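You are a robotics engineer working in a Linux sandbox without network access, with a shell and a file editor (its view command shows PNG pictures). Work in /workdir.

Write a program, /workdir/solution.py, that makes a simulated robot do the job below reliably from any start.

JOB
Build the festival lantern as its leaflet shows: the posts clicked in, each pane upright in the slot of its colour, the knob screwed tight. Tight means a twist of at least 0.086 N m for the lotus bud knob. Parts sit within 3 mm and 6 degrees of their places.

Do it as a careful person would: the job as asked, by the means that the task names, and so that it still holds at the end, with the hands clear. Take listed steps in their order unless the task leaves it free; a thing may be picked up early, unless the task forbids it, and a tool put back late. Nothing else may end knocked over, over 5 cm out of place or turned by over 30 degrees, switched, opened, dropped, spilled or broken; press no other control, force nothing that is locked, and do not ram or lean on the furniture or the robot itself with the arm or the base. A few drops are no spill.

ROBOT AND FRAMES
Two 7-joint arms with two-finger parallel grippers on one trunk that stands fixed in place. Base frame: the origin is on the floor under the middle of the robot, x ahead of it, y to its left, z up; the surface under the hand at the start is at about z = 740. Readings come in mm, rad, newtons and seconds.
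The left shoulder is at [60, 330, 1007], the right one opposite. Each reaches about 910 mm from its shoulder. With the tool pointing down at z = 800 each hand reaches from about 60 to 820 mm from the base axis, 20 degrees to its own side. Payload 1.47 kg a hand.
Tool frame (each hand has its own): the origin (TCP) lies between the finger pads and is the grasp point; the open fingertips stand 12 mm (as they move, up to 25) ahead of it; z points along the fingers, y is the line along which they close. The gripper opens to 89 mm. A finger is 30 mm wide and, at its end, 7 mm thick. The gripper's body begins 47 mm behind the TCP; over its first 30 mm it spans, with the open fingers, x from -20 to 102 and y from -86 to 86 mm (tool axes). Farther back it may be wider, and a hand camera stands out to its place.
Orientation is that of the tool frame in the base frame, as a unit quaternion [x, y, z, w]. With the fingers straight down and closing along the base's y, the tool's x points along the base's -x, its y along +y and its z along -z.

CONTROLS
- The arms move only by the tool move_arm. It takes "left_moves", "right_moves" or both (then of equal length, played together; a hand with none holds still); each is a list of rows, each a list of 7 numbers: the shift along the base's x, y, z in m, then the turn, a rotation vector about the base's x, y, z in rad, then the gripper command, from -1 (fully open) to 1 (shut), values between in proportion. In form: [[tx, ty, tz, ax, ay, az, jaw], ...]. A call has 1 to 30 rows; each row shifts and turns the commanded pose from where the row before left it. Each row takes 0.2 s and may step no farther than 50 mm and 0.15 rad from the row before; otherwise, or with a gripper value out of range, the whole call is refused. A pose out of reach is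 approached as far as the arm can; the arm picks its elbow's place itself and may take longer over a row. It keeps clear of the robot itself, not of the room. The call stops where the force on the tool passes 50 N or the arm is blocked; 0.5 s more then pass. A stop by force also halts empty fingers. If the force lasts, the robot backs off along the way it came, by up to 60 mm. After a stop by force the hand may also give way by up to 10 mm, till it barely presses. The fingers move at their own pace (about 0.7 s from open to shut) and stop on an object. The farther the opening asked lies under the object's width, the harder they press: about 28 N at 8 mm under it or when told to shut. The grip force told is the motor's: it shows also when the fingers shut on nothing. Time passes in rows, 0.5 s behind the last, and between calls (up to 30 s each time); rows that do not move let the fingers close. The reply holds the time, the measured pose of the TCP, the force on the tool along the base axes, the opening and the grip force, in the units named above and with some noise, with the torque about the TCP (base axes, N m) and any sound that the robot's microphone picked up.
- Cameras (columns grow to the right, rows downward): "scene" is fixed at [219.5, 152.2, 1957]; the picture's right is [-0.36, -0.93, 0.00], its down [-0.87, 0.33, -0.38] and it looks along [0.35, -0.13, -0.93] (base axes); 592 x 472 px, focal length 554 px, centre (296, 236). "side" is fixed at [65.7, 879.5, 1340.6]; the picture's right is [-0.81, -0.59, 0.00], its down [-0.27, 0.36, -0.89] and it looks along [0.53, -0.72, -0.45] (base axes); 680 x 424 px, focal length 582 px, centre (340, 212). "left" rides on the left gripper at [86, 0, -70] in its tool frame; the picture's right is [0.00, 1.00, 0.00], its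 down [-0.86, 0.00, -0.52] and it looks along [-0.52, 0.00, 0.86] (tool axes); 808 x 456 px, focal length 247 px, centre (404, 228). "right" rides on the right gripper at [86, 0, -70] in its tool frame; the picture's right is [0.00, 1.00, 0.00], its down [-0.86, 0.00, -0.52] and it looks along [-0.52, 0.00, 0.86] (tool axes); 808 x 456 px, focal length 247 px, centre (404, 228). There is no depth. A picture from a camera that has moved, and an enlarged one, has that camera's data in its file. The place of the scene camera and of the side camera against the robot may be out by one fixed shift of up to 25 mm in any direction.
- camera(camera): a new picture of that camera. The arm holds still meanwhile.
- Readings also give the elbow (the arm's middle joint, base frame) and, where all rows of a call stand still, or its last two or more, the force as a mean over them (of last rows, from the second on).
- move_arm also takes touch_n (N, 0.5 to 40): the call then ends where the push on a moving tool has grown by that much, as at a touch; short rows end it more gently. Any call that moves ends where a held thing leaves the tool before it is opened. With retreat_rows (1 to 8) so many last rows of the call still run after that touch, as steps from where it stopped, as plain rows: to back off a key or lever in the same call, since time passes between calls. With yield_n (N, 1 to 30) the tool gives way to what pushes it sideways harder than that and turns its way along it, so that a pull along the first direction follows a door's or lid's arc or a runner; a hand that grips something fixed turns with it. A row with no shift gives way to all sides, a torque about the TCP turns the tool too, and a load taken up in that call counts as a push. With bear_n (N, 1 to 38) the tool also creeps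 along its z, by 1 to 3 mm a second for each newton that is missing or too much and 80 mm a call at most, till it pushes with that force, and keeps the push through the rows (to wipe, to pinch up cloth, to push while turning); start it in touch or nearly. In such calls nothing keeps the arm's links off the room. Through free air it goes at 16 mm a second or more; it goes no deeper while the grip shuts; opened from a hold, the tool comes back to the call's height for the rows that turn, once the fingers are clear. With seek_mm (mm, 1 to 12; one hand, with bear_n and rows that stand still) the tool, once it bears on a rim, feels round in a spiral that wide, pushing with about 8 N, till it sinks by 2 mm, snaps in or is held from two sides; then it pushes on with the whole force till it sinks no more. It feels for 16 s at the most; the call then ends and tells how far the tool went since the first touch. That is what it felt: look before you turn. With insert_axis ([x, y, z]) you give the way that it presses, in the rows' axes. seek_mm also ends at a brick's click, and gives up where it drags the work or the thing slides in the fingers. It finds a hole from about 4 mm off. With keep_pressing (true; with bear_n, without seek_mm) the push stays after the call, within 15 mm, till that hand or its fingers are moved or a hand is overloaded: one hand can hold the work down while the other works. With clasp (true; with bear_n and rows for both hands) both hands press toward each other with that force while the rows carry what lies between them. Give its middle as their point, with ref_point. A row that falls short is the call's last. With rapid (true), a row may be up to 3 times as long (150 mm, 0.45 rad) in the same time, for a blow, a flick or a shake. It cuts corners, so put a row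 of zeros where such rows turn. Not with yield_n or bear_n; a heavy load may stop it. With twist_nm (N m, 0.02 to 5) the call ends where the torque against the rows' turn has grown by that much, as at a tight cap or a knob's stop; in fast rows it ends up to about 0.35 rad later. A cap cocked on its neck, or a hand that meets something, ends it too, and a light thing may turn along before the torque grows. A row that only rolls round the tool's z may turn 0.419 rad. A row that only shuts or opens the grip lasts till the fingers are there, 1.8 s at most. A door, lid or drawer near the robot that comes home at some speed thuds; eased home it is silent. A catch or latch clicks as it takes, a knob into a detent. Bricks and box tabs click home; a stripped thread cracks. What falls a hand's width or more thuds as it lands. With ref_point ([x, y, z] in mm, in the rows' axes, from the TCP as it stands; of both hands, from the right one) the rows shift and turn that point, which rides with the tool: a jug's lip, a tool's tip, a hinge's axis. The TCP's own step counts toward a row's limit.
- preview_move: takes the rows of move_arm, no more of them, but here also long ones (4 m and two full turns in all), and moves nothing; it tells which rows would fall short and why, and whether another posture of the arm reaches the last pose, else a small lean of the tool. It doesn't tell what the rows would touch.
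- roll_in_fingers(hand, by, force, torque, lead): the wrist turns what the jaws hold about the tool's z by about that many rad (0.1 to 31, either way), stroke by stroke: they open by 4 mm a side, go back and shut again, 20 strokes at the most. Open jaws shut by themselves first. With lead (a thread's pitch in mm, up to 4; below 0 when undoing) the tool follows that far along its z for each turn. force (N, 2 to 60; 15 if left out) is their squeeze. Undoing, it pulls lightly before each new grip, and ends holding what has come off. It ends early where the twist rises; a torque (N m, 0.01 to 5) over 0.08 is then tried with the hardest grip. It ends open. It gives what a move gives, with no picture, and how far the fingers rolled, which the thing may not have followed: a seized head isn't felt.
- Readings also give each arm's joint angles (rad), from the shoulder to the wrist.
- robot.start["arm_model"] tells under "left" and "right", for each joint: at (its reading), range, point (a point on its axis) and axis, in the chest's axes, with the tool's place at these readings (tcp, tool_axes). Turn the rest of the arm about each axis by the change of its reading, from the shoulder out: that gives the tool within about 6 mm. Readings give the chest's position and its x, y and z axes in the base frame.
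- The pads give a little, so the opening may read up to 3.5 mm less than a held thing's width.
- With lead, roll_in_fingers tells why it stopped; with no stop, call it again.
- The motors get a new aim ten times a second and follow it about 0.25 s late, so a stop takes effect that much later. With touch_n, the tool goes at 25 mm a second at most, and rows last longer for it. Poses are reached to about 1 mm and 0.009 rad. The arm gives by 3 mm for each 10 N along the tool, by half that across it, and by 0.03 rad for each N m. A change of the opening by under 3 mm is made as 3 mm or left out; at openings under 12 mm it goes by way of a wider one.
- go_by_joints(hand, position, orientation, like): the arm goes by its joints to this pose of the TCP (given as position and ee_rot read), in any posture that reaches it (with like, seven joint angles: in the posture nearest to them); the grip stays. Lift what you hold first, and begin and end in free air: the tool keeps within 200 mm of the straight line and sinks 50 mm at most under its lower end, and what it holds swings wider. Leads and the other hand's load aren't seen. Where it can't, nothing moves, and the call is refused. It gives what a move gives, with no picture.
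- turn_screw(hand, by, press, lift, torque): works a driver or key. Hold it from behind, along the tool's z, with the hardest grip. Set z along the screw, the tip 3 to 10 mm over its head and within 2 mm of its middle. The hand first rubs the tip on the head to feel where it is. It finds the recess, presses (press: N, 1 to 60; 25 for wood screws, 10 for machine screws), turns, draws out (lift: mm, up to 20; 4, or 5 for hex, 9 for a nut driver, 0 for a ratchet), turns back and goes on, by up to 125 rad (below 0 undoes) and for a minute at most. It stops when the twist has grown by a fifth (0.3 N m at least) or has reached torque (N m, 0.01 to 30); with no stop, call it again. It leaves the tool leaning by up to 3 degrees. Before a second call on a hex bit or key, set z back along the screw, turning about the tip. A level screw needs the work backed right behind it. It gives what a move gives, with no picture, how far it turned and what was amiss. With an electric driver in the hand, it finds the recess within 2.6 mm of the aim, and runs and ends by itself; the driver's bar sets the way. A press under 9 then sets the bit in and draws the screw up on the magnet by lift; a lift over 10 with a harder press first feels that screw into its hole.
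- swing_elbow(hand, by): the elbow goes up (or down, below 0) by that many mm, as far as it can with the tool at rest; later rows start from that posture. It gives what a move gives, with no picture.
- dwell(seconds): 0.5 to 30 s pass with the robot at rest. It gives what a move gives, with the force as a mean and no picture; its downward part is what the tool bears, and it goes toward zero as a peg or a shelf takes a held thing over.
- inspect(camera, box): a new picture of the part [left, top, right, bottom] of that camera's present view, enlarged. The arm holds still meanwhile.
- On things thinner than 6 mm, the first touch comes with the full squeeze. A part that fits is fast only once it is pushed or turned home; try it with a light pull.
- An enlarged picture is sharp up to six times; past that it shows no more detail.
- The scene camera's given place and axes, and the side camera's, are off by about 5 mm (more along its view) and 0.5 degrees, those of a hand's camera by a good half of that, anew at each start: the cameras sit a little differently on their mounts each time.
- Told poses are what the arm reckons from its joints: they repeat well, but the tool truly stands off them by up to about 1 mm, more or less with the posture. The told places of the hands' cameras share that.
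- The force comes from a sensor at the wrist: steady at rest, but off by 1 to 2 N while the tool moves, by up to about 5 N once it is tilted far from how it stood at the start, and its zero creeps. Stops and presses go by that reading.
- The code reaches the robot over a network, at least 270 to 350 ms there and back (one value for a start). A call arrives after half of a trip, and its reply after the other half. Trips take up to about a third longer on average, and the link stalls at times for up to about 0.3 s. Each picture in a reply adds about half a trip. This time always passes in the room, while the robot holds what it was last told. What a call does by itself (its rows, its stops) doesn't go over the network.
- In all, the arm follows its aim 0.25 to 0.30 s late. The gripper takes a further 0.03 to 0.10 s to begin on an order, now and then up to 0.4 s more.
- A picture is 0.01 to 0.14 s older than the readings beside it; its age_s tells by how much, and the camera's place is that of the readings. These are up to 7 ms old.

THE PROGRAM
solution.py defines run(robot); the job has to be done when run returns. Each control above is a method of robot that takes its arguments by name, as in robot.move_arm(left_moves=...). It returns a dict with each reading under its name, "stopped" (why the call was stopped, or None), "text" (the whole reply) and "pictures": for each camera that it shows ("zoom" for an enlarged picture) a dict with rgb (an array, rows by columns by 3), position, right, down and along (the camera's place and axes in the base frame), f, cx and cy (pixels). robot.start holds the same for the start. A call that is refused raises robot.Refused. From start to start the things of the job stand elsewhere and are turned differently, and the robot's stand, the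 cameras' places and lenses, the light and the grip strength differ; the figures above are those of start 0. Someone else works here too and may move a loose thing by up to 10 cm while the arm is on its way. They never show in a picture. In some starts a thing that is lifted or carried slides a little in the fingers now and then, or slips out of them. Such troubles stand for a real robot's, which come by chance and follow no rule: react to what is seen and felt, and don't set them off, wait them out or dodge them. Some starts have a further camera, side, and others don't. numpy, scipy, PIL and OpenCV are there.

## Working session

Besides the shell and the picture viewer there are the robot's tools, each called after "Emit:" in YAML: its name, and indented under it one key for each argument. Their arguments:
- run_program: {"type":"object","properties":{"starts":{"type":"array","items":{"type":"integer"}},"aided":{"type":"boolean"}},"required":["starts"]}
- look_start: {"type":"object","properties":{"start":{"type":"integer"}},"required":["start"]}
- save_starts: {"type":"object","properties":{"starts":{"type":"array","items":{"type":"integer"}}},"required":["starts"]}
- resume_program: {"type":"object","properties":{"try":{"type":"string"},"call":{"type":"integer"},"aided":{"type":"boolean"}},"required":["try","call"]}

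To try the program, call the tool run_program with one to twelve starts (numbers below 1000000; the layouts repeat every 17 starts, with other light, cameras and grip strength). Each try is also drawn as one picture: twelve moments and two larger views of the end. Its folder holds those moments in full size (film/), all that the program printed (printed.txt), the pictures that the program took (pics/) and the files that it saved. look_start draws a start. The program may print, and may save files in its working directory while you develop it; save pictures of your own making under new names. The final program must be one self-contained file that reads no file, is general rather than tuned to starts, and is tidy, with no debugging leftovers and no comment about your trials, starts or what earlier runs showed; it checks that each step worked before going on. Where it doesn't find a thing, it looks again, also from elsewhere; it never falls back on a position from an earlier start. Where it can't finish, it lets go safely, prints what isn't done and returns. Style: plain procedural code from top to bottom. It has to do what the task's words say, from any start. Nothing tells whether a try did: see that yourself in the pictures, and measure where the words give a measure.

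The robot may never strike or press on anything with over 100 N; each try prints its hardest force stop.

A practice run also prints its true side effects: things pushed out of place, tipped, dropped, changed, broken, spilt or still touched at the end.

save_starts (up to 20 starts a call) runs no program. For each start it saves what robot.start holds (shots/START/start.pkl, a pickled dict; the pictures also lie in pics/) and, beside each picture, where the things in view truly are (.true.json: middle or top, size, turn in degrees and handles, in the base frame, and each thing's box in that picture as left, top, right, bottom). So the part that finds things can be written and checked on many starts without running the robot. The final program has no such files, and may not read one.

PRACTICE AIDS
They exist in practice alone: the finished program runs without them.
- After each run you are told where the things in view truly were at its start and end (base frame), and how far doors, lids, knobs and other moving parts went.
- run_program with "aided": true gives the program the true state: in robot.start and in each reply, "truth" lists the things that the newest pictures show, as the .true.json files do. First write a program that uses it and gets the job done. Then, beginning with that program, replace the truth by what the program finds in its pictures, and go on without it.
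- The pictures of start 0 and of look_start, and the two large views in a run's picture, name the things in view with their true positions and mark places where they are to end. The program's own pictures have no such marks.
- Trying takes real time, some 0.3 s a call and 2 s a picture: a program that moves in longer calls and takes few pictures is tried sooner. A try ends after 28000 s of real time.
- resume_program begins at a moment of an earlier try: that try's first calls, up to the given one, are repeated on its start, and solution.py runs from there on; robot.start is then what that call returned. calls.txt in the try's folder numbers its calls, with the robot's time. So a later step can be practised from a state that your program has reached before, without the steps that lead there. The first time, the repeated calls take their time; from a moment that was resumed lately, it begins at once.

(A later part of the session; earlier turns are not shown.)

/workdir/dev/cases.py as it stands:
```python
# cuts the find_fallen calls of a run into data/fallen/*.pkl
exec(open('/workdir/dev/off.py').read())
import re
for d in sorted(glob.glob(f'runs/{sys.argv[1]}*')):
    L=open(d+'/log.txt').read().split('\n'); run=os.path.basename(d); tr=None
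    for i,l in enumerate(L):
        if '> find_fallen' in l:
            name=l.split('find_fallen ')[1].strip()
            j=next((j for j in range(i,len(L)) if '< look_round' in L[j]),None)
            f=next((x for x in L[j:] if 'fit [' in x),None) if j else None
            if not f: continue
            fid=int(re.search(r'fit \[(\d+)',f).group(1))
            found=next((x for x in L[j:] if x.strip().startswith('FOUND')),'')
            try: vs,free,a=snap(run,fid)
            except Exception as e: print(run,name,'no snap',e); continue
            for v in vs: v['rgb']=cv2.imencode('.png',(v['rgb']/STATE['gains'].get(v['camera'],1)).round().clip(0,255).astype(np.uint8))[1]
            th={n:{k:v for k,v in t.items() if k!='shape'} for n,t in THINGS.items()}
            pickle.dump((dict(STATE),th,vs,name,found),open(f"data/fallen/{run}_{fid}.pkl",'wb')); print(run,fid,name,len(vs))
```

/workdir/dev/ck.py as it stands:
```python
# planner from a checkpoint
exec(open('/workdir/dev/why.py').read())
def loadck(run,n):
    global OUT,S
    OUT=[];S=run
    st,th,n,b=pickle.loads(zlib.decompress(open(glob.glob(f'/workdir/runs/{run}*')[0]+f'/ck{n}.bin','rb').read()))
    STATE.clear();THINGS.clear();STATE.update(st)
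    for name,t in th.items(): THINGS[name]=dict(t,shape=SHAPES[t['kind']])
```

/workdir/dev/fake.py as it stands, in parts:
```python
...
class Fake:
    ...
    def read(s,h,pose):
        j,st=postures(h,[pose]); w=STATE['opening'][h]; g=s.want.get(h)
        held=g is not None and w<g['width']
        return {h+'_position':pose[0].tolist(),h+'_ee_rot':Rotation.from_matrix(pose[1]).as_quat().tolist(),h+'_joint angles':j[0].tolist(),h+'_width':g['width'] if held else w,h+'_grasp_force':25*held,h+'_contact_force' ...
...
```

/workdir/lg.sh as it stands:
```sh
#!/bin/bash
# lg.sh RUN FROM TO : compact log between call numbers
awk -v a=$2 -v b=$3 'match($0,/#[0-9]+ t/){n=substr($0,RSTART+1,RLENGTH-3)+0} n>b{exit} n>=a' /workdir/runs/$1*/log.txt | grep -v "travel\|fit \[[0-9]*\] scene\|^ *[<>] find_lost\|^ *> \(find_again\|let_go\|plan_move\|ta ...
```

```bash
cd /workdir; export OMP_NUM_THREADS=1 OPENBLAS_NUM_THREADS=1; cat dev/fake2.py | cut -c1-200; timeout 500 python3 dev/fake.py '[0]' 1 2>&1 | tail -3 | cut -c1-300; cat /tmp/seed.py; cat mk.sh
```

```text
# fallen things: planner dry run. usage: kind starts seed
__name__='x'
exec(open('/workdir/dev/fake.py').read())
KIND=sys.argv[1]
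_b=bring
def bring(thing,goals,fasten=None):
    global OUT
    if thing['kind']!=KIND or (KIND=='knob' and not fasten): return _b(thing,goals,fasten)
    CNT[0]+=1
    if KIND in('post','pane') and CNT[0] not in(2,5): return _b(thing,goals,fasten)
    tree=cKDTree(skin_of(known_things([thing]))); a=thing['pose'][0]; b=seat_pose(goals[0])[0]
    for _ in range(1000):
        rests=[r for r in resting_poses(KIND) if not is_upright(r)] or resting_poses(KIND); r=rests[0]
        spot=a+(b-a)*G.uniform(0,1)+G.normal(0,50,3)
        ax=spin(G.uniform(0,6.28))@r[1]
        thing['host']=None; thing['station']=None; place_middle(thing,(r[0],ax),spot)
        if tree.query(skin_of([thing]))[0].min()>3 and behind_ok(thing): break
    gap=tree.query(skin_of([thing]))[0].min(); OUT=[]; t0=time.time(); s0=STATE['robot'].t
    ok=_b(thing,goals,fasten); print(S,KIND,spot[:2].round(),'gap',round(gap),'OK' if ok else 'FAIL',f'{time.time()-t0:.0f}s sim{STATE["robot"].t-s0:.0f}',' '.join(OUT),flush=True)
    if not ok or CNT[0]>=5 or KIND not in('post','pane'): raise SystemExit
    return ok
def behind_ok(t): return norm((middle_of(t)-THINGS['base']['pose'][0])[:2])>110
for S in eval(sys.argv[2]):
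    SEED=S+100*int(sys.argv[3]); G=np.random.default_rng(SEED); OUT=[]; CNT=[0]; R=Fake(pickle.load(open(f'shots/{S}/start.pkl','rb'))); take_stock(R)
    for h in HANDS: go_by_joints(h,parking_pose(h))
    try: build()
    except SystemExit: pass
0 22s sim567 OK [500. -10.] knobR-75 knobR-30 lampL45 drumR50 baseL45 poL0 poL0 poL0 poL0 poL0 poL0 paR0 paR0 paR0 paR20e paR0 paR0 paR20e paR0 frameL0 roofR0 knobR0
DROP_SEED=1
#!/bin/bash
# mk.sh [RUN CALL] : dev build with logging; with RUN CALL embeds that checkpoint. env STOP=n stops before the n+1th step
cd /workdir; : > /tmp/ck.py
if [ -n "$1" ]; then echo "CHECKPOINT='$(base64 -w0 $(ls -d runs/$1*)/ck$2.bin)'" > /tmp/ck.py; fi
[ -n "$STOP" ] && echo "STOP_AFTER=$STOP" >> /tmp/ck.py
./build.sh /tmp/ck.py dev/log.py $EXTRA
```

```bash
cd /workdir && printf "DROP_SEED=2\nDROP_P={'lamp':.25,'drum':.25,'knob':.25,'frame':.15,'roof':.15}\n" > /tmp/seed.py; EXTRA="/tmp/seed.py dev/drop.py" ./mk.sh; python3 -c "import ast;ast.parse(open('solution.py').read())"; rm -rf runs/026*/pics; df -h . | tail -1
```

```text
/dev/vda        252G  6.9G   75G   9% /
```

Emit:
run_program:
  starts: [1,3,5,6,10,11,13,14]
  aided: true

```text
start 1: the program ran to its end; ended at 2378 s after 1061 calls; force stops 0; side effects: none; picture: runs/028_start1/film.png
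truly, at the start (base frame, mm): lantern base middle [612.0, -111.0, 756.0], turned -78.0 degrees; lantern lamp middle [783.0, -28.0, 790.0], turned 53.0 degrees; shadow drum middle [887.0, -209.0, 768.0], turned 171.0 degrees; carp pane middle [664.0, -299.0, 805.0], turned -91.0 degrees; star pane middle [769.0, -300.0, 805.0], turned -91.0 degrees; lotus pane middle [594.0, -298.0, 805.0], turned -91.0 degrees; moon pane middle [699.0, -300.0, 805.0], turned -91.0 degrees; hare pane middle [629.0, -299.0, 805.0], turned -91.0 degrees; drum pane middle [734.0, -300.0, 805.0], turned -91.0 degrees; top frame middle [616.0, 284.0, 772.0], turned -106.0 degrees; lantern roof middle [674.0, -514.0, 762.0], turned 21.0 degrees; lantern post middle [593.0, 101.0, 813.0], turned -95.0 degrees; lantern post middle [633.0, 98.0, 813.0], turned -95.0 degrees; lantern post middle [673.0, 95.0, 813.0], turned -95.0 degrees; lantern post middle [590.0, 62.0, 813.0], turned -95.0 degrees; lantern post middle [629.0, 58.0, 813.0], turned -95.0 degrees
truly, at the end (base frame, mm): lantern base middle [464.0, -66.0, 756.0], turned -81.0 degrees; lantern lamp middle [464.0, -67.0, 808.0], turned 34.0 degrees; shadow drum middle [463.0, -66.0, 822.0], turned 160.0 degrees; carp pane middle [395.0, -78.0, 817.0], turned 99.0 degrees; star pane middle [440.0, -131.0, 817.0], turned 159.0 degrees; lotus pane middle [508.0, -119.0, 817.0], turned -141.0 degrees; moon pane middle [532.0, -54.0, 817.0], turned 100.0 degrees; hare pane middle [488.0, -2.0, 817.0], turned 159.0 degrees; drum pane middle [420.0, -12.0, 817.0], turned -141.0 degrees; top frame middle [464.0, -66.0, 914.0], turned -140.0 degrees; lantern roof middle [464.0, -66.0, 914.0], turned 99.0 degrees; lantern post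 middle [538.0, -94.0, 826.0], turned -85.0 degrees; lantern post middle [525.0, -15.0, 826.0], turned -84.0 degrees; lantern post middle [451.0, 13.0, 826.0], turned -73.0 degrees; lantern post middle [476.0, -145.0, 826.0], turned 32.0 degrees; lantern post middle [402.0, -117.0, 826.0], turned -126.0 degrees
survey ok #2-40 84s; stand_knob ok #40-72 88s;  lamp ok #72-100 45s;  drum ok #100-135 67s; slide_base ok #135-149 31s;  post 2 ok #149-191 74s; DROP post 1  post 1 ok #191-282 236s; DROP post 4  post 4 ok #282-362 178s;  post 3 ok #362-395 54s;  post 6 ok #395-433 60s;  post 5 ok #433-470 60s; DROP pane 5  pane 5 ok #470-555 212s; set_pane pane 5 ok #470-555 212s; DROP pane 3  pane 3 ok #555-654 240s; set_pane pane 3 ok #555-654 240s;  pane 6 ok #654-694 73s; set_pane pane 6 ok #654-694 73s;  pane 1 ok #694-779 145s; set_pane pane 1 ok #694-779 145s; DROP pane 4  pane 4 ok #779-879 237s; set_pane pane 4 ok #779-879 237s;  pane 2 ok #879-913 62s; set_pane pane 2 ok #879-913 62s; set_panes_upright {} ok #913-919 8s;  frame ok #919-950 54s;  roof ok #950-984 66s;  knob ok #984-1041 239s; panes_stand ok #1041-1061 59s; leans [0.3, 0.2, 0.1, 0.3, 0.6, 0.7]
The lantern is built.
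cpu 411s calls 1061 time 2378

start 3: the program ran to its end; ended at 4225 s after 1783 calls; force stops 0; side effects: pane rack tipped; picture: runs/028_start3/film.png
truly, at the start (base frame, mm): lantern base middle [620.0, -61.0, 756.0], turned 8.0 degrees; lantern lamp middle [856.0, -230.0, 790.0], turned 134.0 degrees; shadow drum middle [877.0, -326.0, 768.0], turned -79.0 degrees; carp pane middle [627.0, -233.0, 805.0], turned -93.0 degrees; star pane middle [731.0, -238.0, 805.0], turned -93.0 degrees; lotus pane middle [557.0, -230.0, 805.0], turned -93.0 degrees; moon pane middle [662.0, -234.0, 805.0], turned -93.0 degrees; hare pane middle [592.0, -231.0, 805.0], turned -93.0 degrees; drum pane middle [697.0, -236.0, 805.0], turned -93.0 degrees; top frame middle [646.0, 317.0, 772.0], turned -65.0 degrees; lantern roof middle [633.0, -424.0, 762.0], turned -14.0 degrees; lantern post middle [566.0, 158.0, 813.0], turned -91.0 degrees; lantern post middle [606.0, 157.0, 813.0], turned -91.0 degrees; lantern post middle [646.0, 156.0, 813.0], turned -91.0 degrees; lantern post middle [565.0, 118.0, 813.0], turned -91.0 degrees; lantern post middle [605.0, 117.0, 813.0], turned -91.0 degrees
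truly, at the end (base frame, mm): lantern base middle [486.0, -47.0, 756.0], turned 8.0 degrees; lantern lamp middle [485.0, -47.0, 808.0], turned 114.0 degrees; shadow drum middle [485.0, -47.0, 822.0], turned -56.0 degrees; carp pane middle [495.0, -115.0, 817.0], turned -172.0 degrees; star pane middle [550.0, -72.0, 817.0], turned 68.0 degrees; lotus pane middle [395.0, -184.0, 742.0], turned 46.0 degrees; moon pane middle [476.0, 21.0, 817.0], turned 8.0 degrees; hare pane middle [422.0, -21.0, 817.0], turned -113.0 degrees; drum pane middle [432.0, -90.0, 817.0], turned -52.0 degrees; top frame middle [486.0, -48.0, 914.0], turned -112.0 degrees; lantern roof middle [486.0, -47.0, 914.0], turned 8.0 degrees; lantern post middle [535.0, -110.0, 826.0], turned -89.0 degrees; lantern post middle [456.0, -121.0, 826.0], turned -100.0 degrees; lantern post middle [487.0, -20.0, 770.0], turned -71.0 degrees; lantern post middle [565.0, -36.0, 826.0], turned -114.0 degrees; lantern post middle [516.0, 27.0, 826.0], turned -114.0 degrees
survey ok #2-39 85s; stand_knob ok #39-67 72s;  lamp ok #67-103 68s;  drum ok #103-139 68s; slide_base ok #139-152 31s;  post 2 ok #152-193 75s;  post 1 ok #193-230 58s;  post 4 ok #230-264 58s;  post 3 ok #264-307 66s; DROP post 6  post 6 FAILED #307-425 277s; DROP post 5  post 5 FAILED #425-549 480s; DROP pane 5  pane 5 ok #549-739 602s; set_pane pane 5 ok #549-739 602s; DROP pane 3  pane 3 ok #739-824 213s; set_pane pane 3 ok #739-824 213s;  pane 6 FAILED #824-1357 1093s; set_pane pane 6 ok #824-1357 1093s; DROP pane 1  pane 1 ok #1357-1467 246s; set_pane pane 1 ok #1357-1467 246s;  pane 4 ok #1467-1506 72s; set_pane pane 4 ok #1467-1506 72s;  pane 2 ok #1506-1575 119s; set_pane pane 2 ok #1506-1575 119s; set_panes_upright {} ok #1575-1643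 122s;  frame ok #1643-1677 59s;  roof ok #1677-1711 60s;  knob ok #1711-1763 232s; panes_stand ok #1763-1783 60s; leans [0.4, 0.7, 0.3, 0.3, 0.5]
The lantern is built.
cpu 933s calls 1783 time 4225

start 5: the program ran to its end; ended at 3982 s after 1800 calls; force stops 0; side effects: none; picture: runs/028_start5/film.png
truly, at the start (base frame, mm): lantern base middle [663.0, -66.0, 756.0], turned -92.0 degrees; lantern lamp middle [509.0, 8.0, 790.0], turned 125.0 degrees; shadow drum middle [435.0, -8.0, 768.0], turned -173.0 degrees; carp pane middle [673.0, -240.0, 805.0], turned -90.0 degrees; star pane middle [778.0, -240.0, 805.0], turned -90.0 degrees; lotus pane middle [603.0, -240.0, 805.0], turned -90.0 degrees; moon pane middle [708.0, -240.0, 805.0], turned -90.0 degrees; hare pane middle [638.0, -240.0, 805.0], turned -90.0 degrees; drum pane middle [743.0, -240.0, 805.0], turned -90.0 degrees; top frame middle [586.0, 295.0, 772.0], turned 8.0 degrees; lantern roof middle [707.0, -480.0, 762.0], turned -57.0 degrees; lantern post middle [618.0, 136.0, 813.0], turned -99.0 degrees; lantern post middle [657.0, 130.0, 813.0], turned -99.0 degrees; lantern post middle [697.0, 123.0, 813.0], turned -99.0 degrees; lantern post middle [612.0, 96.0, 813.0], turned -99.0 degrees; lantern post middle [651.0, 90.0, 813.0], turned -99.0 degrees
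truly, at the end (base frame, mm): lantern base middle [490.0, -46.0, 756.0], turned -95.0 degrees; lantern lamp middle [491.0, -47.0, 808.0], turned 94.0 degrees; shadow drum middle [490.0, -47.0, 822.0], turned 172.0 degrees; carp pane middle [421.0, -42.0, 817.0], turned -94.0 degrees; star pane middle [527.0, -524.0, 742.0], turned -115.0 degrees; lotus pane middle [520.0, -109.0, 817.0], turned -155.0 degrees; moon pane middle [559.0, -53.0, 817.0], turned -94.0 degrees; hare pane middle [499.0, -530.0, 747.0], turned -114.0 degrees; drum pane middle [460.0, 16.0, 817.0], turned -154.0 degrees; top frame middle [489.0, -46.0, 914.0], turned -34.0 degrees; lantern roof middle [489.0, -47.0, 914.0], turned -35.0 degrees; lantern post middle [556.0, -92.0, 826.0], turned -30.0 degrees; lantern post middle [562.0, -12.0, 826.0], turned -94.0 degrees; lantern post middle [515.0, 21.0, 776.0], turned 140.0 degrees; lantern post middle [484.0, -126.0, 826.0], turned -126.0 degrees; lantern post middle [418.0, -81.0, 826.0], turned -125.0 degrees
survey ok #2-43 88s; stand_knob ok #43-87 106s;  lamp ok #87-117 45s;  drum ok #117-151 55s; slide_base ok #151-163 23s; DROP post 2  post 2 ok #163-251 228s;  post 1 ok #251-291 57s;  post 4 ok #291-331 60s;  post 3 ok #331-370 62s; DROP post 6  post 6 FAILED #370-485 307s;  post 5 ok #485-522 89s; DROP pane 5  pane 5 FAILED #522-1041 1328s; set_pane pane 5 ok #522-1041 1328s;  pane 3 ok #1041-1095 86s; set_pane pane 3 ok #1041-1095 86s; DROP pane 6  pane 6 ok #1095-1170 174s; set_pane pane 6 ok #1095-1170 174s;  pane 1 FAILED #1170-1524 594s; set_pane pane 1 ok #1170-1524 594s;  pane 4 ok #1524-1558 56s; set_pane pane 4 ok #1524-1558 56s; DROP pane 2  pane 2 ok #1558-1647 206s; set_pane pane 2 ok #1558-1647 206s; set_panes_upright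 {} ok #1647-1654 12s;  frame ok #1654-1687 50s;  roof ok #1687-1725 64s;  knob ok #1725-1780 227s; panes_stand ok #1780-1800 56s; leans [0.1, 0.1, 0.7, 0.5]
The lantern is built.
cpu 865s calls 1800 time 3982

start 6: the program ran to its end; ended at 2622 s after 1130 calls; force stops 0; side effects: none; picture: runs/028_start6/film.png
truly, at the start (base frame, mm): lantern base middle [589.0, 57.0, 756.0], turned -78.0 degrees; lantern lamp middle [566.0, 324.0, 790.0], turned 18.0 degrees; shadow drum middle [776.0, -39.0, 768.0], turned 29.0 degrees; carp pane middle [600.0, -161.0, 805.0], turned -75.0 degrees; star pane middle [702.0, -134.0, 805.0], turned -75.0 degrees; lotus pane middle [532.0, -178.0, 805.0], turned -75.0 degrees; moon pane middle [634.0, -152.0, 805.0], turned -75.0 degrees; hare pane middle [566.0, -170.0, 805.0], turned -75.0 degrees; drum pane middle [668.0, -143.0, 805.0], turned -75.0 degrees; top frame middle [606.0, 500.0, 772.0], turned 131.0 degrees; lantern roof middle [717.0, -413.0, 762.0], turned -78.0 degrees; lantern post middle [637.0, 274.0, 813.0], turned -72.0 degrees; lantern post middle [675.0, 286.0, 813.0], turned -72.0 degrees; lantern post middle [713.0, 299.0, 813.0], turned -72.0 degrees; lantern post middle [649.0, 236.0, 813.0], turned -72.0 degrees; lantern post middle [687.0, 248.0, 813.0], turned -72.0 degrees
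truly, at the end (base frame, mm): lantern base middle [498.0, 28.0, 756.0], turned -80.0 degrees; lantern lamp middle [499.0, 27.0, 808.0], turned -15.0 degrees; shadow drum middle [499.0, 27.0, 822.0], turned -132.0 degrees; carp pane middle [430.0, 15.0, 817.0], turned -80.0 degrees; star pane middle [475.0, -37.0, 817.0], turned 160.0 degrees; lotus pane middle [543.0, -26.0, 817.0], turned -140.0 degrees; moon pane middle [567.0, 41.0, 817.0], turned -80.0 degrees; hare pane middle [523.0, 92.0, 817.0], turned -19.0 degrees; drum pane middle [454.0, 81.0, 817.0], turned -140.0 degrees; top frame middle [498.0, 27.0, 914.0], turned 101.0 degrees; lantern roof middle [499.0, 27.0, 914.0], turned -19.0 degrees; lantern post middle [574.0, 1.0, 826.0], turned 48.0 degrees; lantern post middle [559.0, 79.0, 826.0], turned -73.0 degrees; lantern post middle [484.0, 106.0, 826.0], turned -60.0 degrees; lantern post middle [513.0, -51.0, 826.0], turned -98.0 degrees; lantern post middle [438.0, -24.0, 826.0], turned -98.0 degrees
survey ok #2-38 84s; stand_knob ok #38-69 79s;  lamp ok #69-102 61s; DROP drum  drum ok #102-191 225s; slide_base ok #191-205 34s; DROP post 2  post 2 ok #205-302 239s;  post 1 ok #302-342 66s;  post 4 ok #342-378 60s; DROP post 3  post 3 ok #378-459 217s;  post 6 ok #459-498 67s;  post 5 ok #498-533 61s; DROP pane 2  pane 2 ok #533-615 192s; set_pane pane 2 ok #533-615 192s; DROP pane 4  pane 4 ok #615-738 337s; set_pane pane 4 ok #615-738 337s;  pane 1 ok #738-773 64s; set_pane pane 1 ok #738-773 64s; DROP pane 6  pane 6 ok #773-882 242s; set_pane pane 6 ok #773-882 242s;  pane 3 ok #882-917 64s; set_pane pane 3 ok #882-917 64s;  pane 5 ok #917-959 75s; set_pane pane 5 ok #917-959 75s; set_panes_upright {} ok #959-966 9s;  frame ok #966-1005 64s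;  roof ok #1005-1049 73s;  knob ok #1049-1111 243s; panes_stand ok #1111-1130 58s; leans [0.1, 0.1, 0.1, 0.1, 0.2, 0.1]
The lantern is built.
cpu 549s calls 1130 time 2621

start 10: the program ran to its end; ended at 2670 s after 1115 calls; force stops 0; side effects: none; picture: runs/028_start10/film.png
truly, at the start (base frame, mm): lantern base middle [665.0, -5.0, 756.0], turned 177.0 degrees; lantern lamp middle [866.0, -84.0, 790.0], turned -45.0 degrees; shadow drum middle [836.0, 60.0, 768.0], turned 105.0 degrees; carp pane middle [636.0, -167.0, 805.0], turned -96.0 degrees; star pane middle [740.0, -178.0, 805.0], turned -96.0 degrees; lotus pane middle [567.0, -159.0, 805.0], turned -96.0 degrees; moon pane middle [671.0, -170.0, 805.0], turned -96.0 degrees; hare pane middle [601.0, -163.0, 805.0], turned -96.0 degrees; drum pane middle [706.0, -174.0, 805.0], turned -96.0 degrees; top frame middle [672.0, 392.0, 772.0], turned 22.0 degrees; lantern roof middle [585.0, -373.0, 762.0], turned -47.0 degrees; lantern post middle [550.0, 204.0, 813.0], turned -95.0 degrees; lantern post middle [590.0, 200.0, 813.0], turned -95.0 degrees; lantern post middle [629.0, 197.0, 813.0], turned -95.0 degrees; lantern post middle [546.0, 164.0, 813.0], turned -95.0 degrees; lantern post middle [586.0, 161.0, 813.0], turned -95.0 degrees
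truly, at the end (base frame, mm): lantern base middle [479.0, 3.0, 756.0], turned 179.0 degrees; lantern lamp middle [479.0, 4.0, 808.0], turned -2.0 degrees; shadow drum middle [479.0, 4.0, 822.0], turned 115.0 degrees; carp pane middle [479.0, 73.0, 817.0], turned 179.0 degrees; star pane middle [419.0, 38.0, 817.0], turned -120.0 degrees; lotus pane middle [419.0, -31.0, 817.0], turned 120.0 degrees; moon pane middle [632.0, -82.0, 754.0], turned -138.0 degrees; hare pane middle [538.0, -32.0, 817.0], turned -121.0 degrees; drum pane middle [539.0, 37.0, 817.0], turned -61.0 degrees; top frame middle [479.0, 3.0, 914.0], turned 0.0 degrees; lantern roof middle [479.0, 3.0, 914.0], turned 0.0 degrees; lantern post middle [518.0, -66.0, 826.0], turned -93.0 degrees; lantern post middle [438.0, -65.0, 826.0], turned -97.0 degrees; lantern post middle [559.0, 3.0, 826.0], turned -106.0 degrees; lantern post middle [519.0, 72.0, 826.0], turned -106.0 degrees; lantern post middle [439.0, 73.0, 826.0], turned -96.0 degrees
survey ok #2-44 88s; DROP knob stand_knob ok #44-127 258s;  lamp ok #127-162 59s;  drum ok #162-191 52s; slide_base ok #191-204 30s;  post 2 ok #204-240 64s;  post 1 ok #240-280 61s;  post 4 ok #280-319 61s;  post 3 ok #319-364 69s; DROP post 6  post 6 ok #364-449 200s; DROP post 5  post 5 ok #449-534 224s; DROP pane 5  pane 5 ok #534-633 219s; set_pane pane 5 ok #534-633 219s; DROP pane 3  pane 3 FAILED #633-677 82s; set_pane pane 3 ok #633-677 82s; DROP pane 6  pane 6 ok #677-788 491s; set_pane pane 6 ok #677-788 491s;  pane 1 ok #788-830 72s; set_pane pane 1 ok #788-830 72s;  pane 4 ok #830-894 103s; set_pane pane 4 ok #830-894 103s;  pane 2 ok #894-939 75s; set_pane pane 2 ok #894-939 75s; set_panes_upright {} ok #939-946 13s;  frame ok #946-980 59s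;  roof ok #980-1036 84s;  knob ok #1036-1097 240s; panes_stand ok #1097-1115 56s; leans [2.0, 1.7, 0.7, 0.4, 2.4]
The lantern is built.
cpu 714s calls 1115 time 2670

start 11: the program ran to its end; ended at 3576 s after 1345 calls; force stops 1, the hardest at 50 N; side effects: none; picture: runs/028_start11/film.png
truly, at the start (base frame, mm): lantern base middle [662.0, -20.0, 756.0], turned -8.0 degrees; lantern lamp middle [911.0, -120.0, 790.0], turned 43.0 degrees; shadow drum middle [856.0, 19.0, 768.0], turned 179.0 degrees; carp pane middle [670.0, -231.0, 805.0], turned -92.0 degrees; star pane middle [775.0, -233.0, 805.0], turned -92.0 degrees; lotus pane middle [600.0, -229.0, 805.0], turned -92.0 degrees; moon pane middle [705.0, -231.0, 805.0], turned -92.0 degrees; hare pane middle [635.0, -230.0, 805.0], turned -92.0 degrees; drum pane middle [740.0, -232.0, 805.0], turned -92.0 degrees; top frame middle [587.0, 479.0, 772.0], turned 135.0 degrees; lantern roof middle [863.0, -407.0, 762.0], turned 165.0 degrees; lantern post middle [657.0, 244.0, 813.0], turned -98.0 degrees; lantern post middle [696.0, 239.0, 813.0], turned -98.0 degrees; lantern post middle [736.0, 233.0, 813.0], turned -98.0 degrees; lantern post middle [652.0, 204.0, 813.0], turned -98.0 degrees; lantern post middle [691.0, 199.0, 813.0], turned -98.0 degrees
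truly, at the end (base frame, mm): lantern base middle [521.0, -2.0, 756.0], turned -9.0 degrees; shadow drum middle [520.0, -2.0, 822.0], turned 125.0 degrees; carp pane middle [510.0, -70.0, 817.0], turned 170.0 degrees; star pane middle [575.0, -46.0, 817.0], turned 50.0 degrees; lotus pane middle [586.0, 22.0, 817.0], turned -69.0 degrees; moon pane middle [533.0, 67.0, 817.0], turned 170.0 degrees; hare pane middle [467.0, 42.0, 817.0], turned -130.0 degrees; drum pane middle [456.0, -26.0, 817.0], turned -69.0 degrees; top frame middle [521.0, -2.0, 914.0], turned 51.0 degrees; lantern roof middle [520.0, -3.0, 914.0], turned -133.0 degrees; lantern post middle [901.0, 46.0, 746.0], turned -174.0 degrees; lantern post middle [572.0, 60.0, 826.0], turned -81.0 degrees; lantern post middle [493.0, 73.0, 826.0], turned -168.0 degrees; lantern post middle [549.0, -77.0, 826.0], turned -128.0 degrees; lantern post middle [470.0, -64.0, 826.0], turned 115.0 degrees; lantern post middle [442.0, 11.0, 826.0], turned -122.0 degrees
survey ok #2-38 82s; stand_knob ok #38-56 49s;  lamp ok #56-89 53s;  drum ok #89-124 64s; slide_base ok #124-138 25s; DROP post 2  post 2 FAILED #138-205 169s;  post 1 ok #205-241 263s;  post 4 ok #241-282 63s; DROP post 3  post 3 ok #282-363 194s;  post 6 ok #363-401 66s;  post 5 ok #401-444 70s;  pane 2 ok #444-491 82s; set_pane pane 2 ok #444-491 82s; DROP pane 4  pane 4 ok #491-829 1192s; set_pane pane 4 ok #491-829 1192s; DROP pane 1  pane 1 ok #829-905 172s; set_pane pane 1 ok #829-905 172s; DROP pane 6  pane 6 ok #905-1047 305s; set_pane pane 6 ok #905-1047 305s;  pane 3 ok #1047-1090 74s; set_pane pane 3 ok #1047-1090 74s;  pane 5 ok #1090-1130 72s; set_pane pane 5 ok #1090-1130 72s; set_panes_upright {} ok #1130-1185 100s;  frame ok #1185-1237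 121s;  roof ok #1237-1273 61s;  knob ok #1273-1328 236s; panes_stand ok #1328-1345 56s; leans [0.5, 0.3, 0.7, 0.2, 0.4, 0.5]
The lantern is built.
cpu 1136s calls 1345 time 3576

start 13: the program ran to its end; ended at 4622 s after 2161 calls; force stops 1, the hardest at 54 N; side effects: none; picture: runs/028_start13/film.png
truly, at the start (base frame, mm): lantern base middle [615.0, 32.0, 756.0], turned -98.0 degrees; lantern lamp middle [772.0, 49.0, 790.0], turned 96.0 degrees; shadow drum middle [695.0, 319.0, 768.0], turned 74.0 degrees; carp pane middle [630.0, -192.0, 805.0], turned -91.0 degrees; star pane middle [735.0, -194.0, 805.0], turned -91.0 degrees; lotus pane middle [560.0, -190.0, 805.0], turned -91.0 degrees; moon pane middle [665.0, -193.0, 805.0], turned -91.0 degrees; hare pane middle [595.0, -191.0, 805.0], turned -91.0 degrees; drum pane middle [700.0, -194.0, 805.0], turned -91.0 degrees; top frame middle [630.0, 512.0, 772.0], turned -88.0 degrees; lantern roof middle [759.0, -370.0, 762.0], turned 160.0 degrees; lantern post middle [527.0, 233.0, 813.0], turned -89.0 degrees; lantern post middle [567.0, 234.0, 813.0], turned -89.0 degrees; lantern post middle [607.0, 234.0, 813.0], turned -89.0 degrees; lantern post middle [527.0, 193.0, 813.0], turned -89.0 degrees; lantern post middle [567.0, 194.0, 813.0], turned -89.0 degrees
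truly, at the end (base frame, mm): lantern base middle [512.0, -2.0, 756.0], turned -100.0 degrees; lantern lamp middle [512.0, -1.0, 808.0], turned 95.0 degrees; shadow drum middle [512.0, -1.0, 822.0], turned 44.0 degrees; carp pane middle [443.0, 11.0, 817.0], turned -99.0 degrees; star pane middle [468.0, -54.0, 817.0], turned 141.0 degrees; lotus pane middle [520.0, -170.0, 759.0], turned 78.0 degrees; moon pane middle [580.0, -13.0, 817.0], turned -99.0 degrees; hare pane middle [553.0, -80.0, 772.0], turned -165.0 degrees; drum pane middle [584.0, -181.0, 805.0], turned 78.0 degrees; top frame middle [512.0, -1.0, 914.0], turned -159.0 degrees; lantern roof middle [512.0, -1.0, 914.0], turned -158.0 degrees; lantern post middle [865.0, 57.0, 746.0], turned -167.0 degrees; lantern post middle [499.0, -80.0, 826.0], turned -93.0 degrees; lantern post middle [437.0, -30.0, 826.0], turned -77.0 degrees; lantern post middle [587.0, 26.0, 826.0], turned -104.0 degrees; lantern post middle [525.0, 77.0, 826.0], turned -104.0 degrees
survey ok #2-40 84s; stand_knob ok #40-53 38s;  lamp ok #53-89 62s;  drum ok #89-119 53s; slide_base ok #119-131 23s; DROP post 2  post 2 FAILED #131-199 166s;  post 1 ok #199-235 251s;  post 4 ok #235-273 62s;  post 3 ok #273-310 57s;  post 6 ok #310-354 69s; DROP post 5  post 5 ok #354-436 199s; DROP pane 2  pane 2 FAILED #436-479 86s; set_pane pane 2 ok #436-479 86s;  pane 4 ok #479-520 217s; set_pane pane 4 ok #479-520 217s; DROP pane 1  pane 1 FAILED #520-1669 1932s; set_pane pane 1 ok #520-1669 1932s;  pane 6 ok #1669-1710 75s; set_pane pane 6 ok #1669-1710 75s;  pane 3 ok #1710-1758 83s; set_pane pane 3 ok #1710-1758 83s; DROP pane 5  pane 5 FAILED #1758-1953 581s; set_pane pane 5 ok #1758-1953 581s; set_panes_upright {} ok #1953-1982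 54s;  frame ok #1982-2016 58s; DROP roof  roof ok #2016-2086 169s;  knob ok #2086-2139 232s; panes_stand ok #2139-2161 62s; leans [0.2, 0.3, 0.3]
The lantern is built.
cpu 934s calls 2161 time 4622

start 14: the program ran to its end; ended at 3195 s after 1161 calls; force stops 0; side effects: none; picture: runs/028_start14/film.png
truly, at the start (base frame, mm): lantern base middle [671.0, 50.0, 756.0], turned -95.0 degrees; lantern lamp middle [500.0, 223.0, 790.0], turned -8.0 degrees; shadow drum middle [458.0, 93.0, 768.0], turned -29.0 degrees; carp pane middle [708.0, -158.0, 805.0], turned -102.0 degrees; star pane middle [810.0, -180.0, 805.0], turned -102.0 degrees; lotus pane middle [639.0, -144.0, 805.0], turned -102.0 degrees; moon pane middle [742.0, -166.0, 805.0], turned -102.0 degrees; hare pane middle [673.0, -151.0, 805.0], turned -102.0 degrees; drum pane middle [776.0, -173.0, 805.0], turned -102.0 degrees; top frame middle [651.0, 404.0, 772.0], turned 143.0 degrees; lantern roof middle [643.0, -374.0, 762.0], turned 9.0 degrees; lantern post middle [563.0, 243.0, 813.0], turned -86.0 degrees; lantern post middle [603.0, 246.0, 813.0], turned -86.0 degrees; lantern post middle [643.0, 248.0, 813.0], turned -86.0 degrees; lantern post middle [565.0, 203.0, 813.0], turned -86.0 degrees; lantern post middle [605.0, 206.0, 813.0], turned -86.0 degrees
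truly, at the end (base frame, mm): lantern base middle [516.0, -2.0, 756.0], turned -96.0 degrees; lantern lamp middle [515.0, -2.0, 808.0], turned -34.0 degrees; shadow drum middle [515.0, -2.0, 822.0], turned -56.0 degrees; carp pane middle [447.0, 6.0, 817.0], turned -96.0 degrees; star pane middle [773.0, -173.0, 805.0], turned -102.0 degrees; lotus pane middle [544.0, -65.0, 817.0], turned 23.0 degrees; moon pane middle [584.0, -10.0, 817.0], turned -96.0 degrees; hare pane middle [557.0, 53.0, 817.0], turned 144.0 degrees; drum pane middle [488.0, 62.0, 817.0], turned -156.0 degrees; top frame middle [516.0, -3.0, 914.0], turned 83.0 degrees; lantern roof middle [515.0, -2.0, 914.0], turned 24.0 degrees; lantern post middle [580.0, -50.0, 826.0], turned -82.0 degrees; lantern post middle [804.0, 96.0, 746.0], turned -169.0 degrees; lantern post middle [524.0, 77.0, 826.0], turned -65.0 degrees; lantern post middle [507.0, -82.0, 826.0], turned -119.0 degrees; lantern post middle [442.0, -35.0, 826.0], turned -150.0 degrees
survey ok #2-39 86s; stand_knob ok #39-91 122s;  lamp ok #91-123 66s;  drum ok #123-160 68s; slide_base ok #160-174 35s;  post 2 ok #174-211 70s;  post 1 ok #211-247 61s; DROP post 4  post 4 FAILED #247-560 1137s; DROP post 3  post 3 ok #560-644 218s;  post 6 ok #644-678 63s;  post 5 ok #678-709 57s;  pane 5 ok #709-748 75s; set_pane pane 5 ok #709-748 75s;  pane 3 ok #748-788 74s; set_pane pane 3 ok #748-788 74s; DROP pane 6  pane 6 ok #788-894 264s; set_pane pane 6 ok #788-894 264s; DROP pane 1  pane 1 FAILED #894-943 135s; set_pane pane 1 ok #894-943 135s;  pane 4 ok #943-978 284s; set_pane pane 4 ok #943-978 284s; DROP pane 2  pane 2 ok #978-1078 224s; set_pane pane 2 ok #978-1078 224s; set_panes_upright {} ok #1078-1085 9s;  frame ok #1085-1118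 59s;  roof ok #1118-1148 57s;  knob FAILED #1148-1158 0s; Not done: the knob, and what follows.
cpu 868s calls 1161 time 3195
```

```bash
cd /workdir
python3 dev/cases.py 028 | wc -l; cat > /tmp/sum.sh <<'E'
#!/bin/bash
# run a b
W=170 /workdir/lg.sh $1 $2 $3 | grep "DROP\|FOUND\|^< \(plan_move\|plan_shove\|grasp False\|take False\|pass_over\|put \|lay_down\|release\|bring\|plan_passing None\|look_at False\)\|STOP.*pass" | sed 's/ T \[[^]]*\]//; s/\.[0-9]*//g; s/lantern //g; s/askew/a/; s/TRUTH/T/; s/^< //; s/ ([0-9]*s)//' | cut -c1-${C:-120} | uniq -c | sed 's/^ *1 //; s/^ *//' | tr '\n' ';'; echo
E
chmod +x /tmp/sum.sh; for a in "3 307 426" "3 425 550" "5 370 486" "10 633 678" "11 138 206" "13 131 200" "13 436 480" "14 894 944" "14 1148 1159"; do set -- $a; echo "== $a"; /tmp/sum.sh 028_start$1 $2 $3; done
```

```text
79
== 3 307 426
DROP post 6 at [502 -0 988] T ['post [488, -13, 771] yaw -64 tilt 97'];put False ;FOUND False post 6 [502 -0 988] z [0 -0 100 ] None a True T ['post [488, -13, 771] yaw -64 tilt 97'];FOUND False post 6 [1048 29 746 ] z [71 69 0 ] None a False T ['post [488, -13, 771] yaw -64 tilt 97'];FOUND False post 6 [502 -0 988] z [0 -0 100 ] None a True T ['post [488, -13, 771] yaw -64 tilt 97'];plan_move None ;plan_shove None;plan_move None ;plan_shove None;plan_move None ;plan_shove None;plan_move None ;plan_shove None;plan_move None ;plan_shove None;plan_move None ;plan_shove None;plan_move None ;plan_shove None;plan_move None ;plan_shove None;plan_move None ;plan_shove None;bring False;plan_move [@base left grip0/12 6 5] ;
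== 3 425 550
DROP post 5 at [506 36 989] T ['post [491, -21, 771] yaw -62 tilt 97'];put False ;FOUND False post 5 [506 36 989] z [-0 -0 100 ] None a True T ['post [491, -21, 771] yaw -62 tilt 97'];FOUND False post 5 [1048 29 746 ] z [71 70 0 ] None a False T ['post [491, -21, 771] yaw -62 tilt 97'];FOUND False post 5 [506 36 989] z [-0 -0 100 ] None a True T ['post [491, -21, 771] yaw -62 tilt 97'];plan_move None ;plan_shove None;plan_move None ;plan_shove None;plan_move None ;plan_shove None;plan_move None ;plan_shove None;plan_move None ;plan_shove None;plan_move None ;plan_shove None;plan_move None ;plan_shove None;plan_move None ;plan_shove None;plan_move None ;plan_shove None;bring False;plan_move [@base right grip0/5 0 3] ;
== 5 370 486
DROP post 6 at [517 38 957] T ['post [515, 22, 776] yaw 140 tilt 90'];put False ;FOUND False post 6 [517 38 957] z [0 -0 100 ] None a True T ['post [515, 22, 776] yaw 140 tilt 90'];FOUND False post 6 [792 -516 746] z [-42 -90 -0 ] None a False T ['post [515, 22, 776] yaw 140 tilt 90'];FOUND False post 6 [517 38 957] z [0 -0 100 ] None a True T ['post [515, 22, 776] yaw 140 tilt 90'];plan_move [None right grip-90/12 1 1] ;look_at False;grasp False;take False;plan_move None ;plan_shove None ;plan_move None ;plan_shove None ;plan_move None ;plan_shove None ;plan_move None ;plan_shove None ;plan_move None ;plan_shove None ;plan_move None ;plan_shove None ;plan_move None ;plan_shove None ;plan_move None ;plan_shove None ;bring False;plan_move [@base left grip0/12 6 6] ;
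== 10 633 678
DROP pane 3 at [643 -146 1018] T ['moon pane [632, -83, 754] yaw -138 tilt 90'];put False ;FOUND True pane 3 [631 -82 753] z [-67 74 -0 ] None a True T ['moon pane [632, -83, 754] yaw -138 tilt 90'];plan_move None ;plan_shove None;plan_move None ;plan_shove None;plan_move None ;plan_shove None;plan_move None ;plan_shove None;plan_move None ;plan_shove None;plan_move None ;plan_shove None;plan_move None ;plan_shove None;plan_move None ;plan_shove None;plan_move None ;plan_shove None;bring False;plan_move [@base right grip0/5 0 3] ;
== 11 138 206
DROP post 2 at [601 21 990] T ['post [901, 46, 746] yaw -174 tilt 90'];put False ;FOUND False post 2 [601 21 990] z [0 -0 100 ] None a True T ['post [901, 46, 746] yaw -174 tilt 90'];FOUND True post 2 [899 46 746 ] z [10 -99 0 ] None a False T ['post [901, 46, 746] yaw -174 tilt 90'];plan_move None ;plan_shove None;plan_move None ;plan_shove None;plan_move None ;plan_shove None;plan_move None ;plan_shove None;plan_move None ;plan_shove None;plan_move None ;plan_shove None;plan_move None ;plan_shove None;plan_move None ;plan_shove None;plan_move None ;plan_shove None;bring False;plan_move [@base left grip0/12 6 4] ;
== 13 131 200
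DROP post 2 at [578 36 989] T ['post [865, 57, 746] yaw -167 tilt 90'];put False ;FOUND False post 2 [578 36 989] z [0 0 100 ] None a True T ['post [865, 57, 746] yaw -167 tilt 90'];FOUND True post 2 [865 58 746 ] z [23 -97 0 ] None a False T ['post [865, 57, 746] yaw -167 tilt 90'];plan_move None ;plan_shove None;plan_move None ;plan_shove None;plan_move None ;plan_shove None;plan_move None ;plan_shove None;plan_move None ;plan_shove None;plan_move None ;plan_shove None;plan_move None ;plan_shove None;plan_move None ;plan_shove None;plan_move None ;plan_shove None;bring False;plan_move [@base left grip0/12 6 0] ;
== 13 436 480
DROP pane 2 at [591 -77 986] T ['hare pane [566, -82, 767] yaw -146 tilt 69'];put False ;FOUND True pane 2 [566 -81 766] z [-56 74 35] None a True T ['hare pane [566, -82, 767] yaw -146 tilt 69'];plan_move None ;plan_shove None;plan_move None ;plan_shove None;plan_move None ;plan_shove None;plan_move None ;plan_shove None;plan_move None ;plan_shove None;plan_move None ;plan_shove None;plan_move None ;plan_shove None;plan_move None ;plan_shove None;plan_move None ;plan_shove None;bring False;plan_move [@base right grip0/5 3 0] ;
== 14 894 944
DROP pane 1 at [786 -171 949] T ['star pane [790, -157, 817] yaw -107 tilt 26'];put False ;FOUND True pane 1 [790 -158 817] z [-29 33 89] None a True T ['star pane [790, -157, 817] yaw -107 tilt 26'];plan_move [@rack right grip-1/59 0 3] ;grasp False ;take False ;plan_move None ;plan_shove None;plan_move None ;plan_shove None;plan_move None ;plan_shove None;plan_move None ;plan_shove None;plan_move None ;plan_shove None;plan_move None ;plan_shove None;plan_move None ;plan_shove None;plan_move None ;plan_shove None;bring False;plan_move [@base right grip0/5 0 3] ;
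== 14 1148 1159
```

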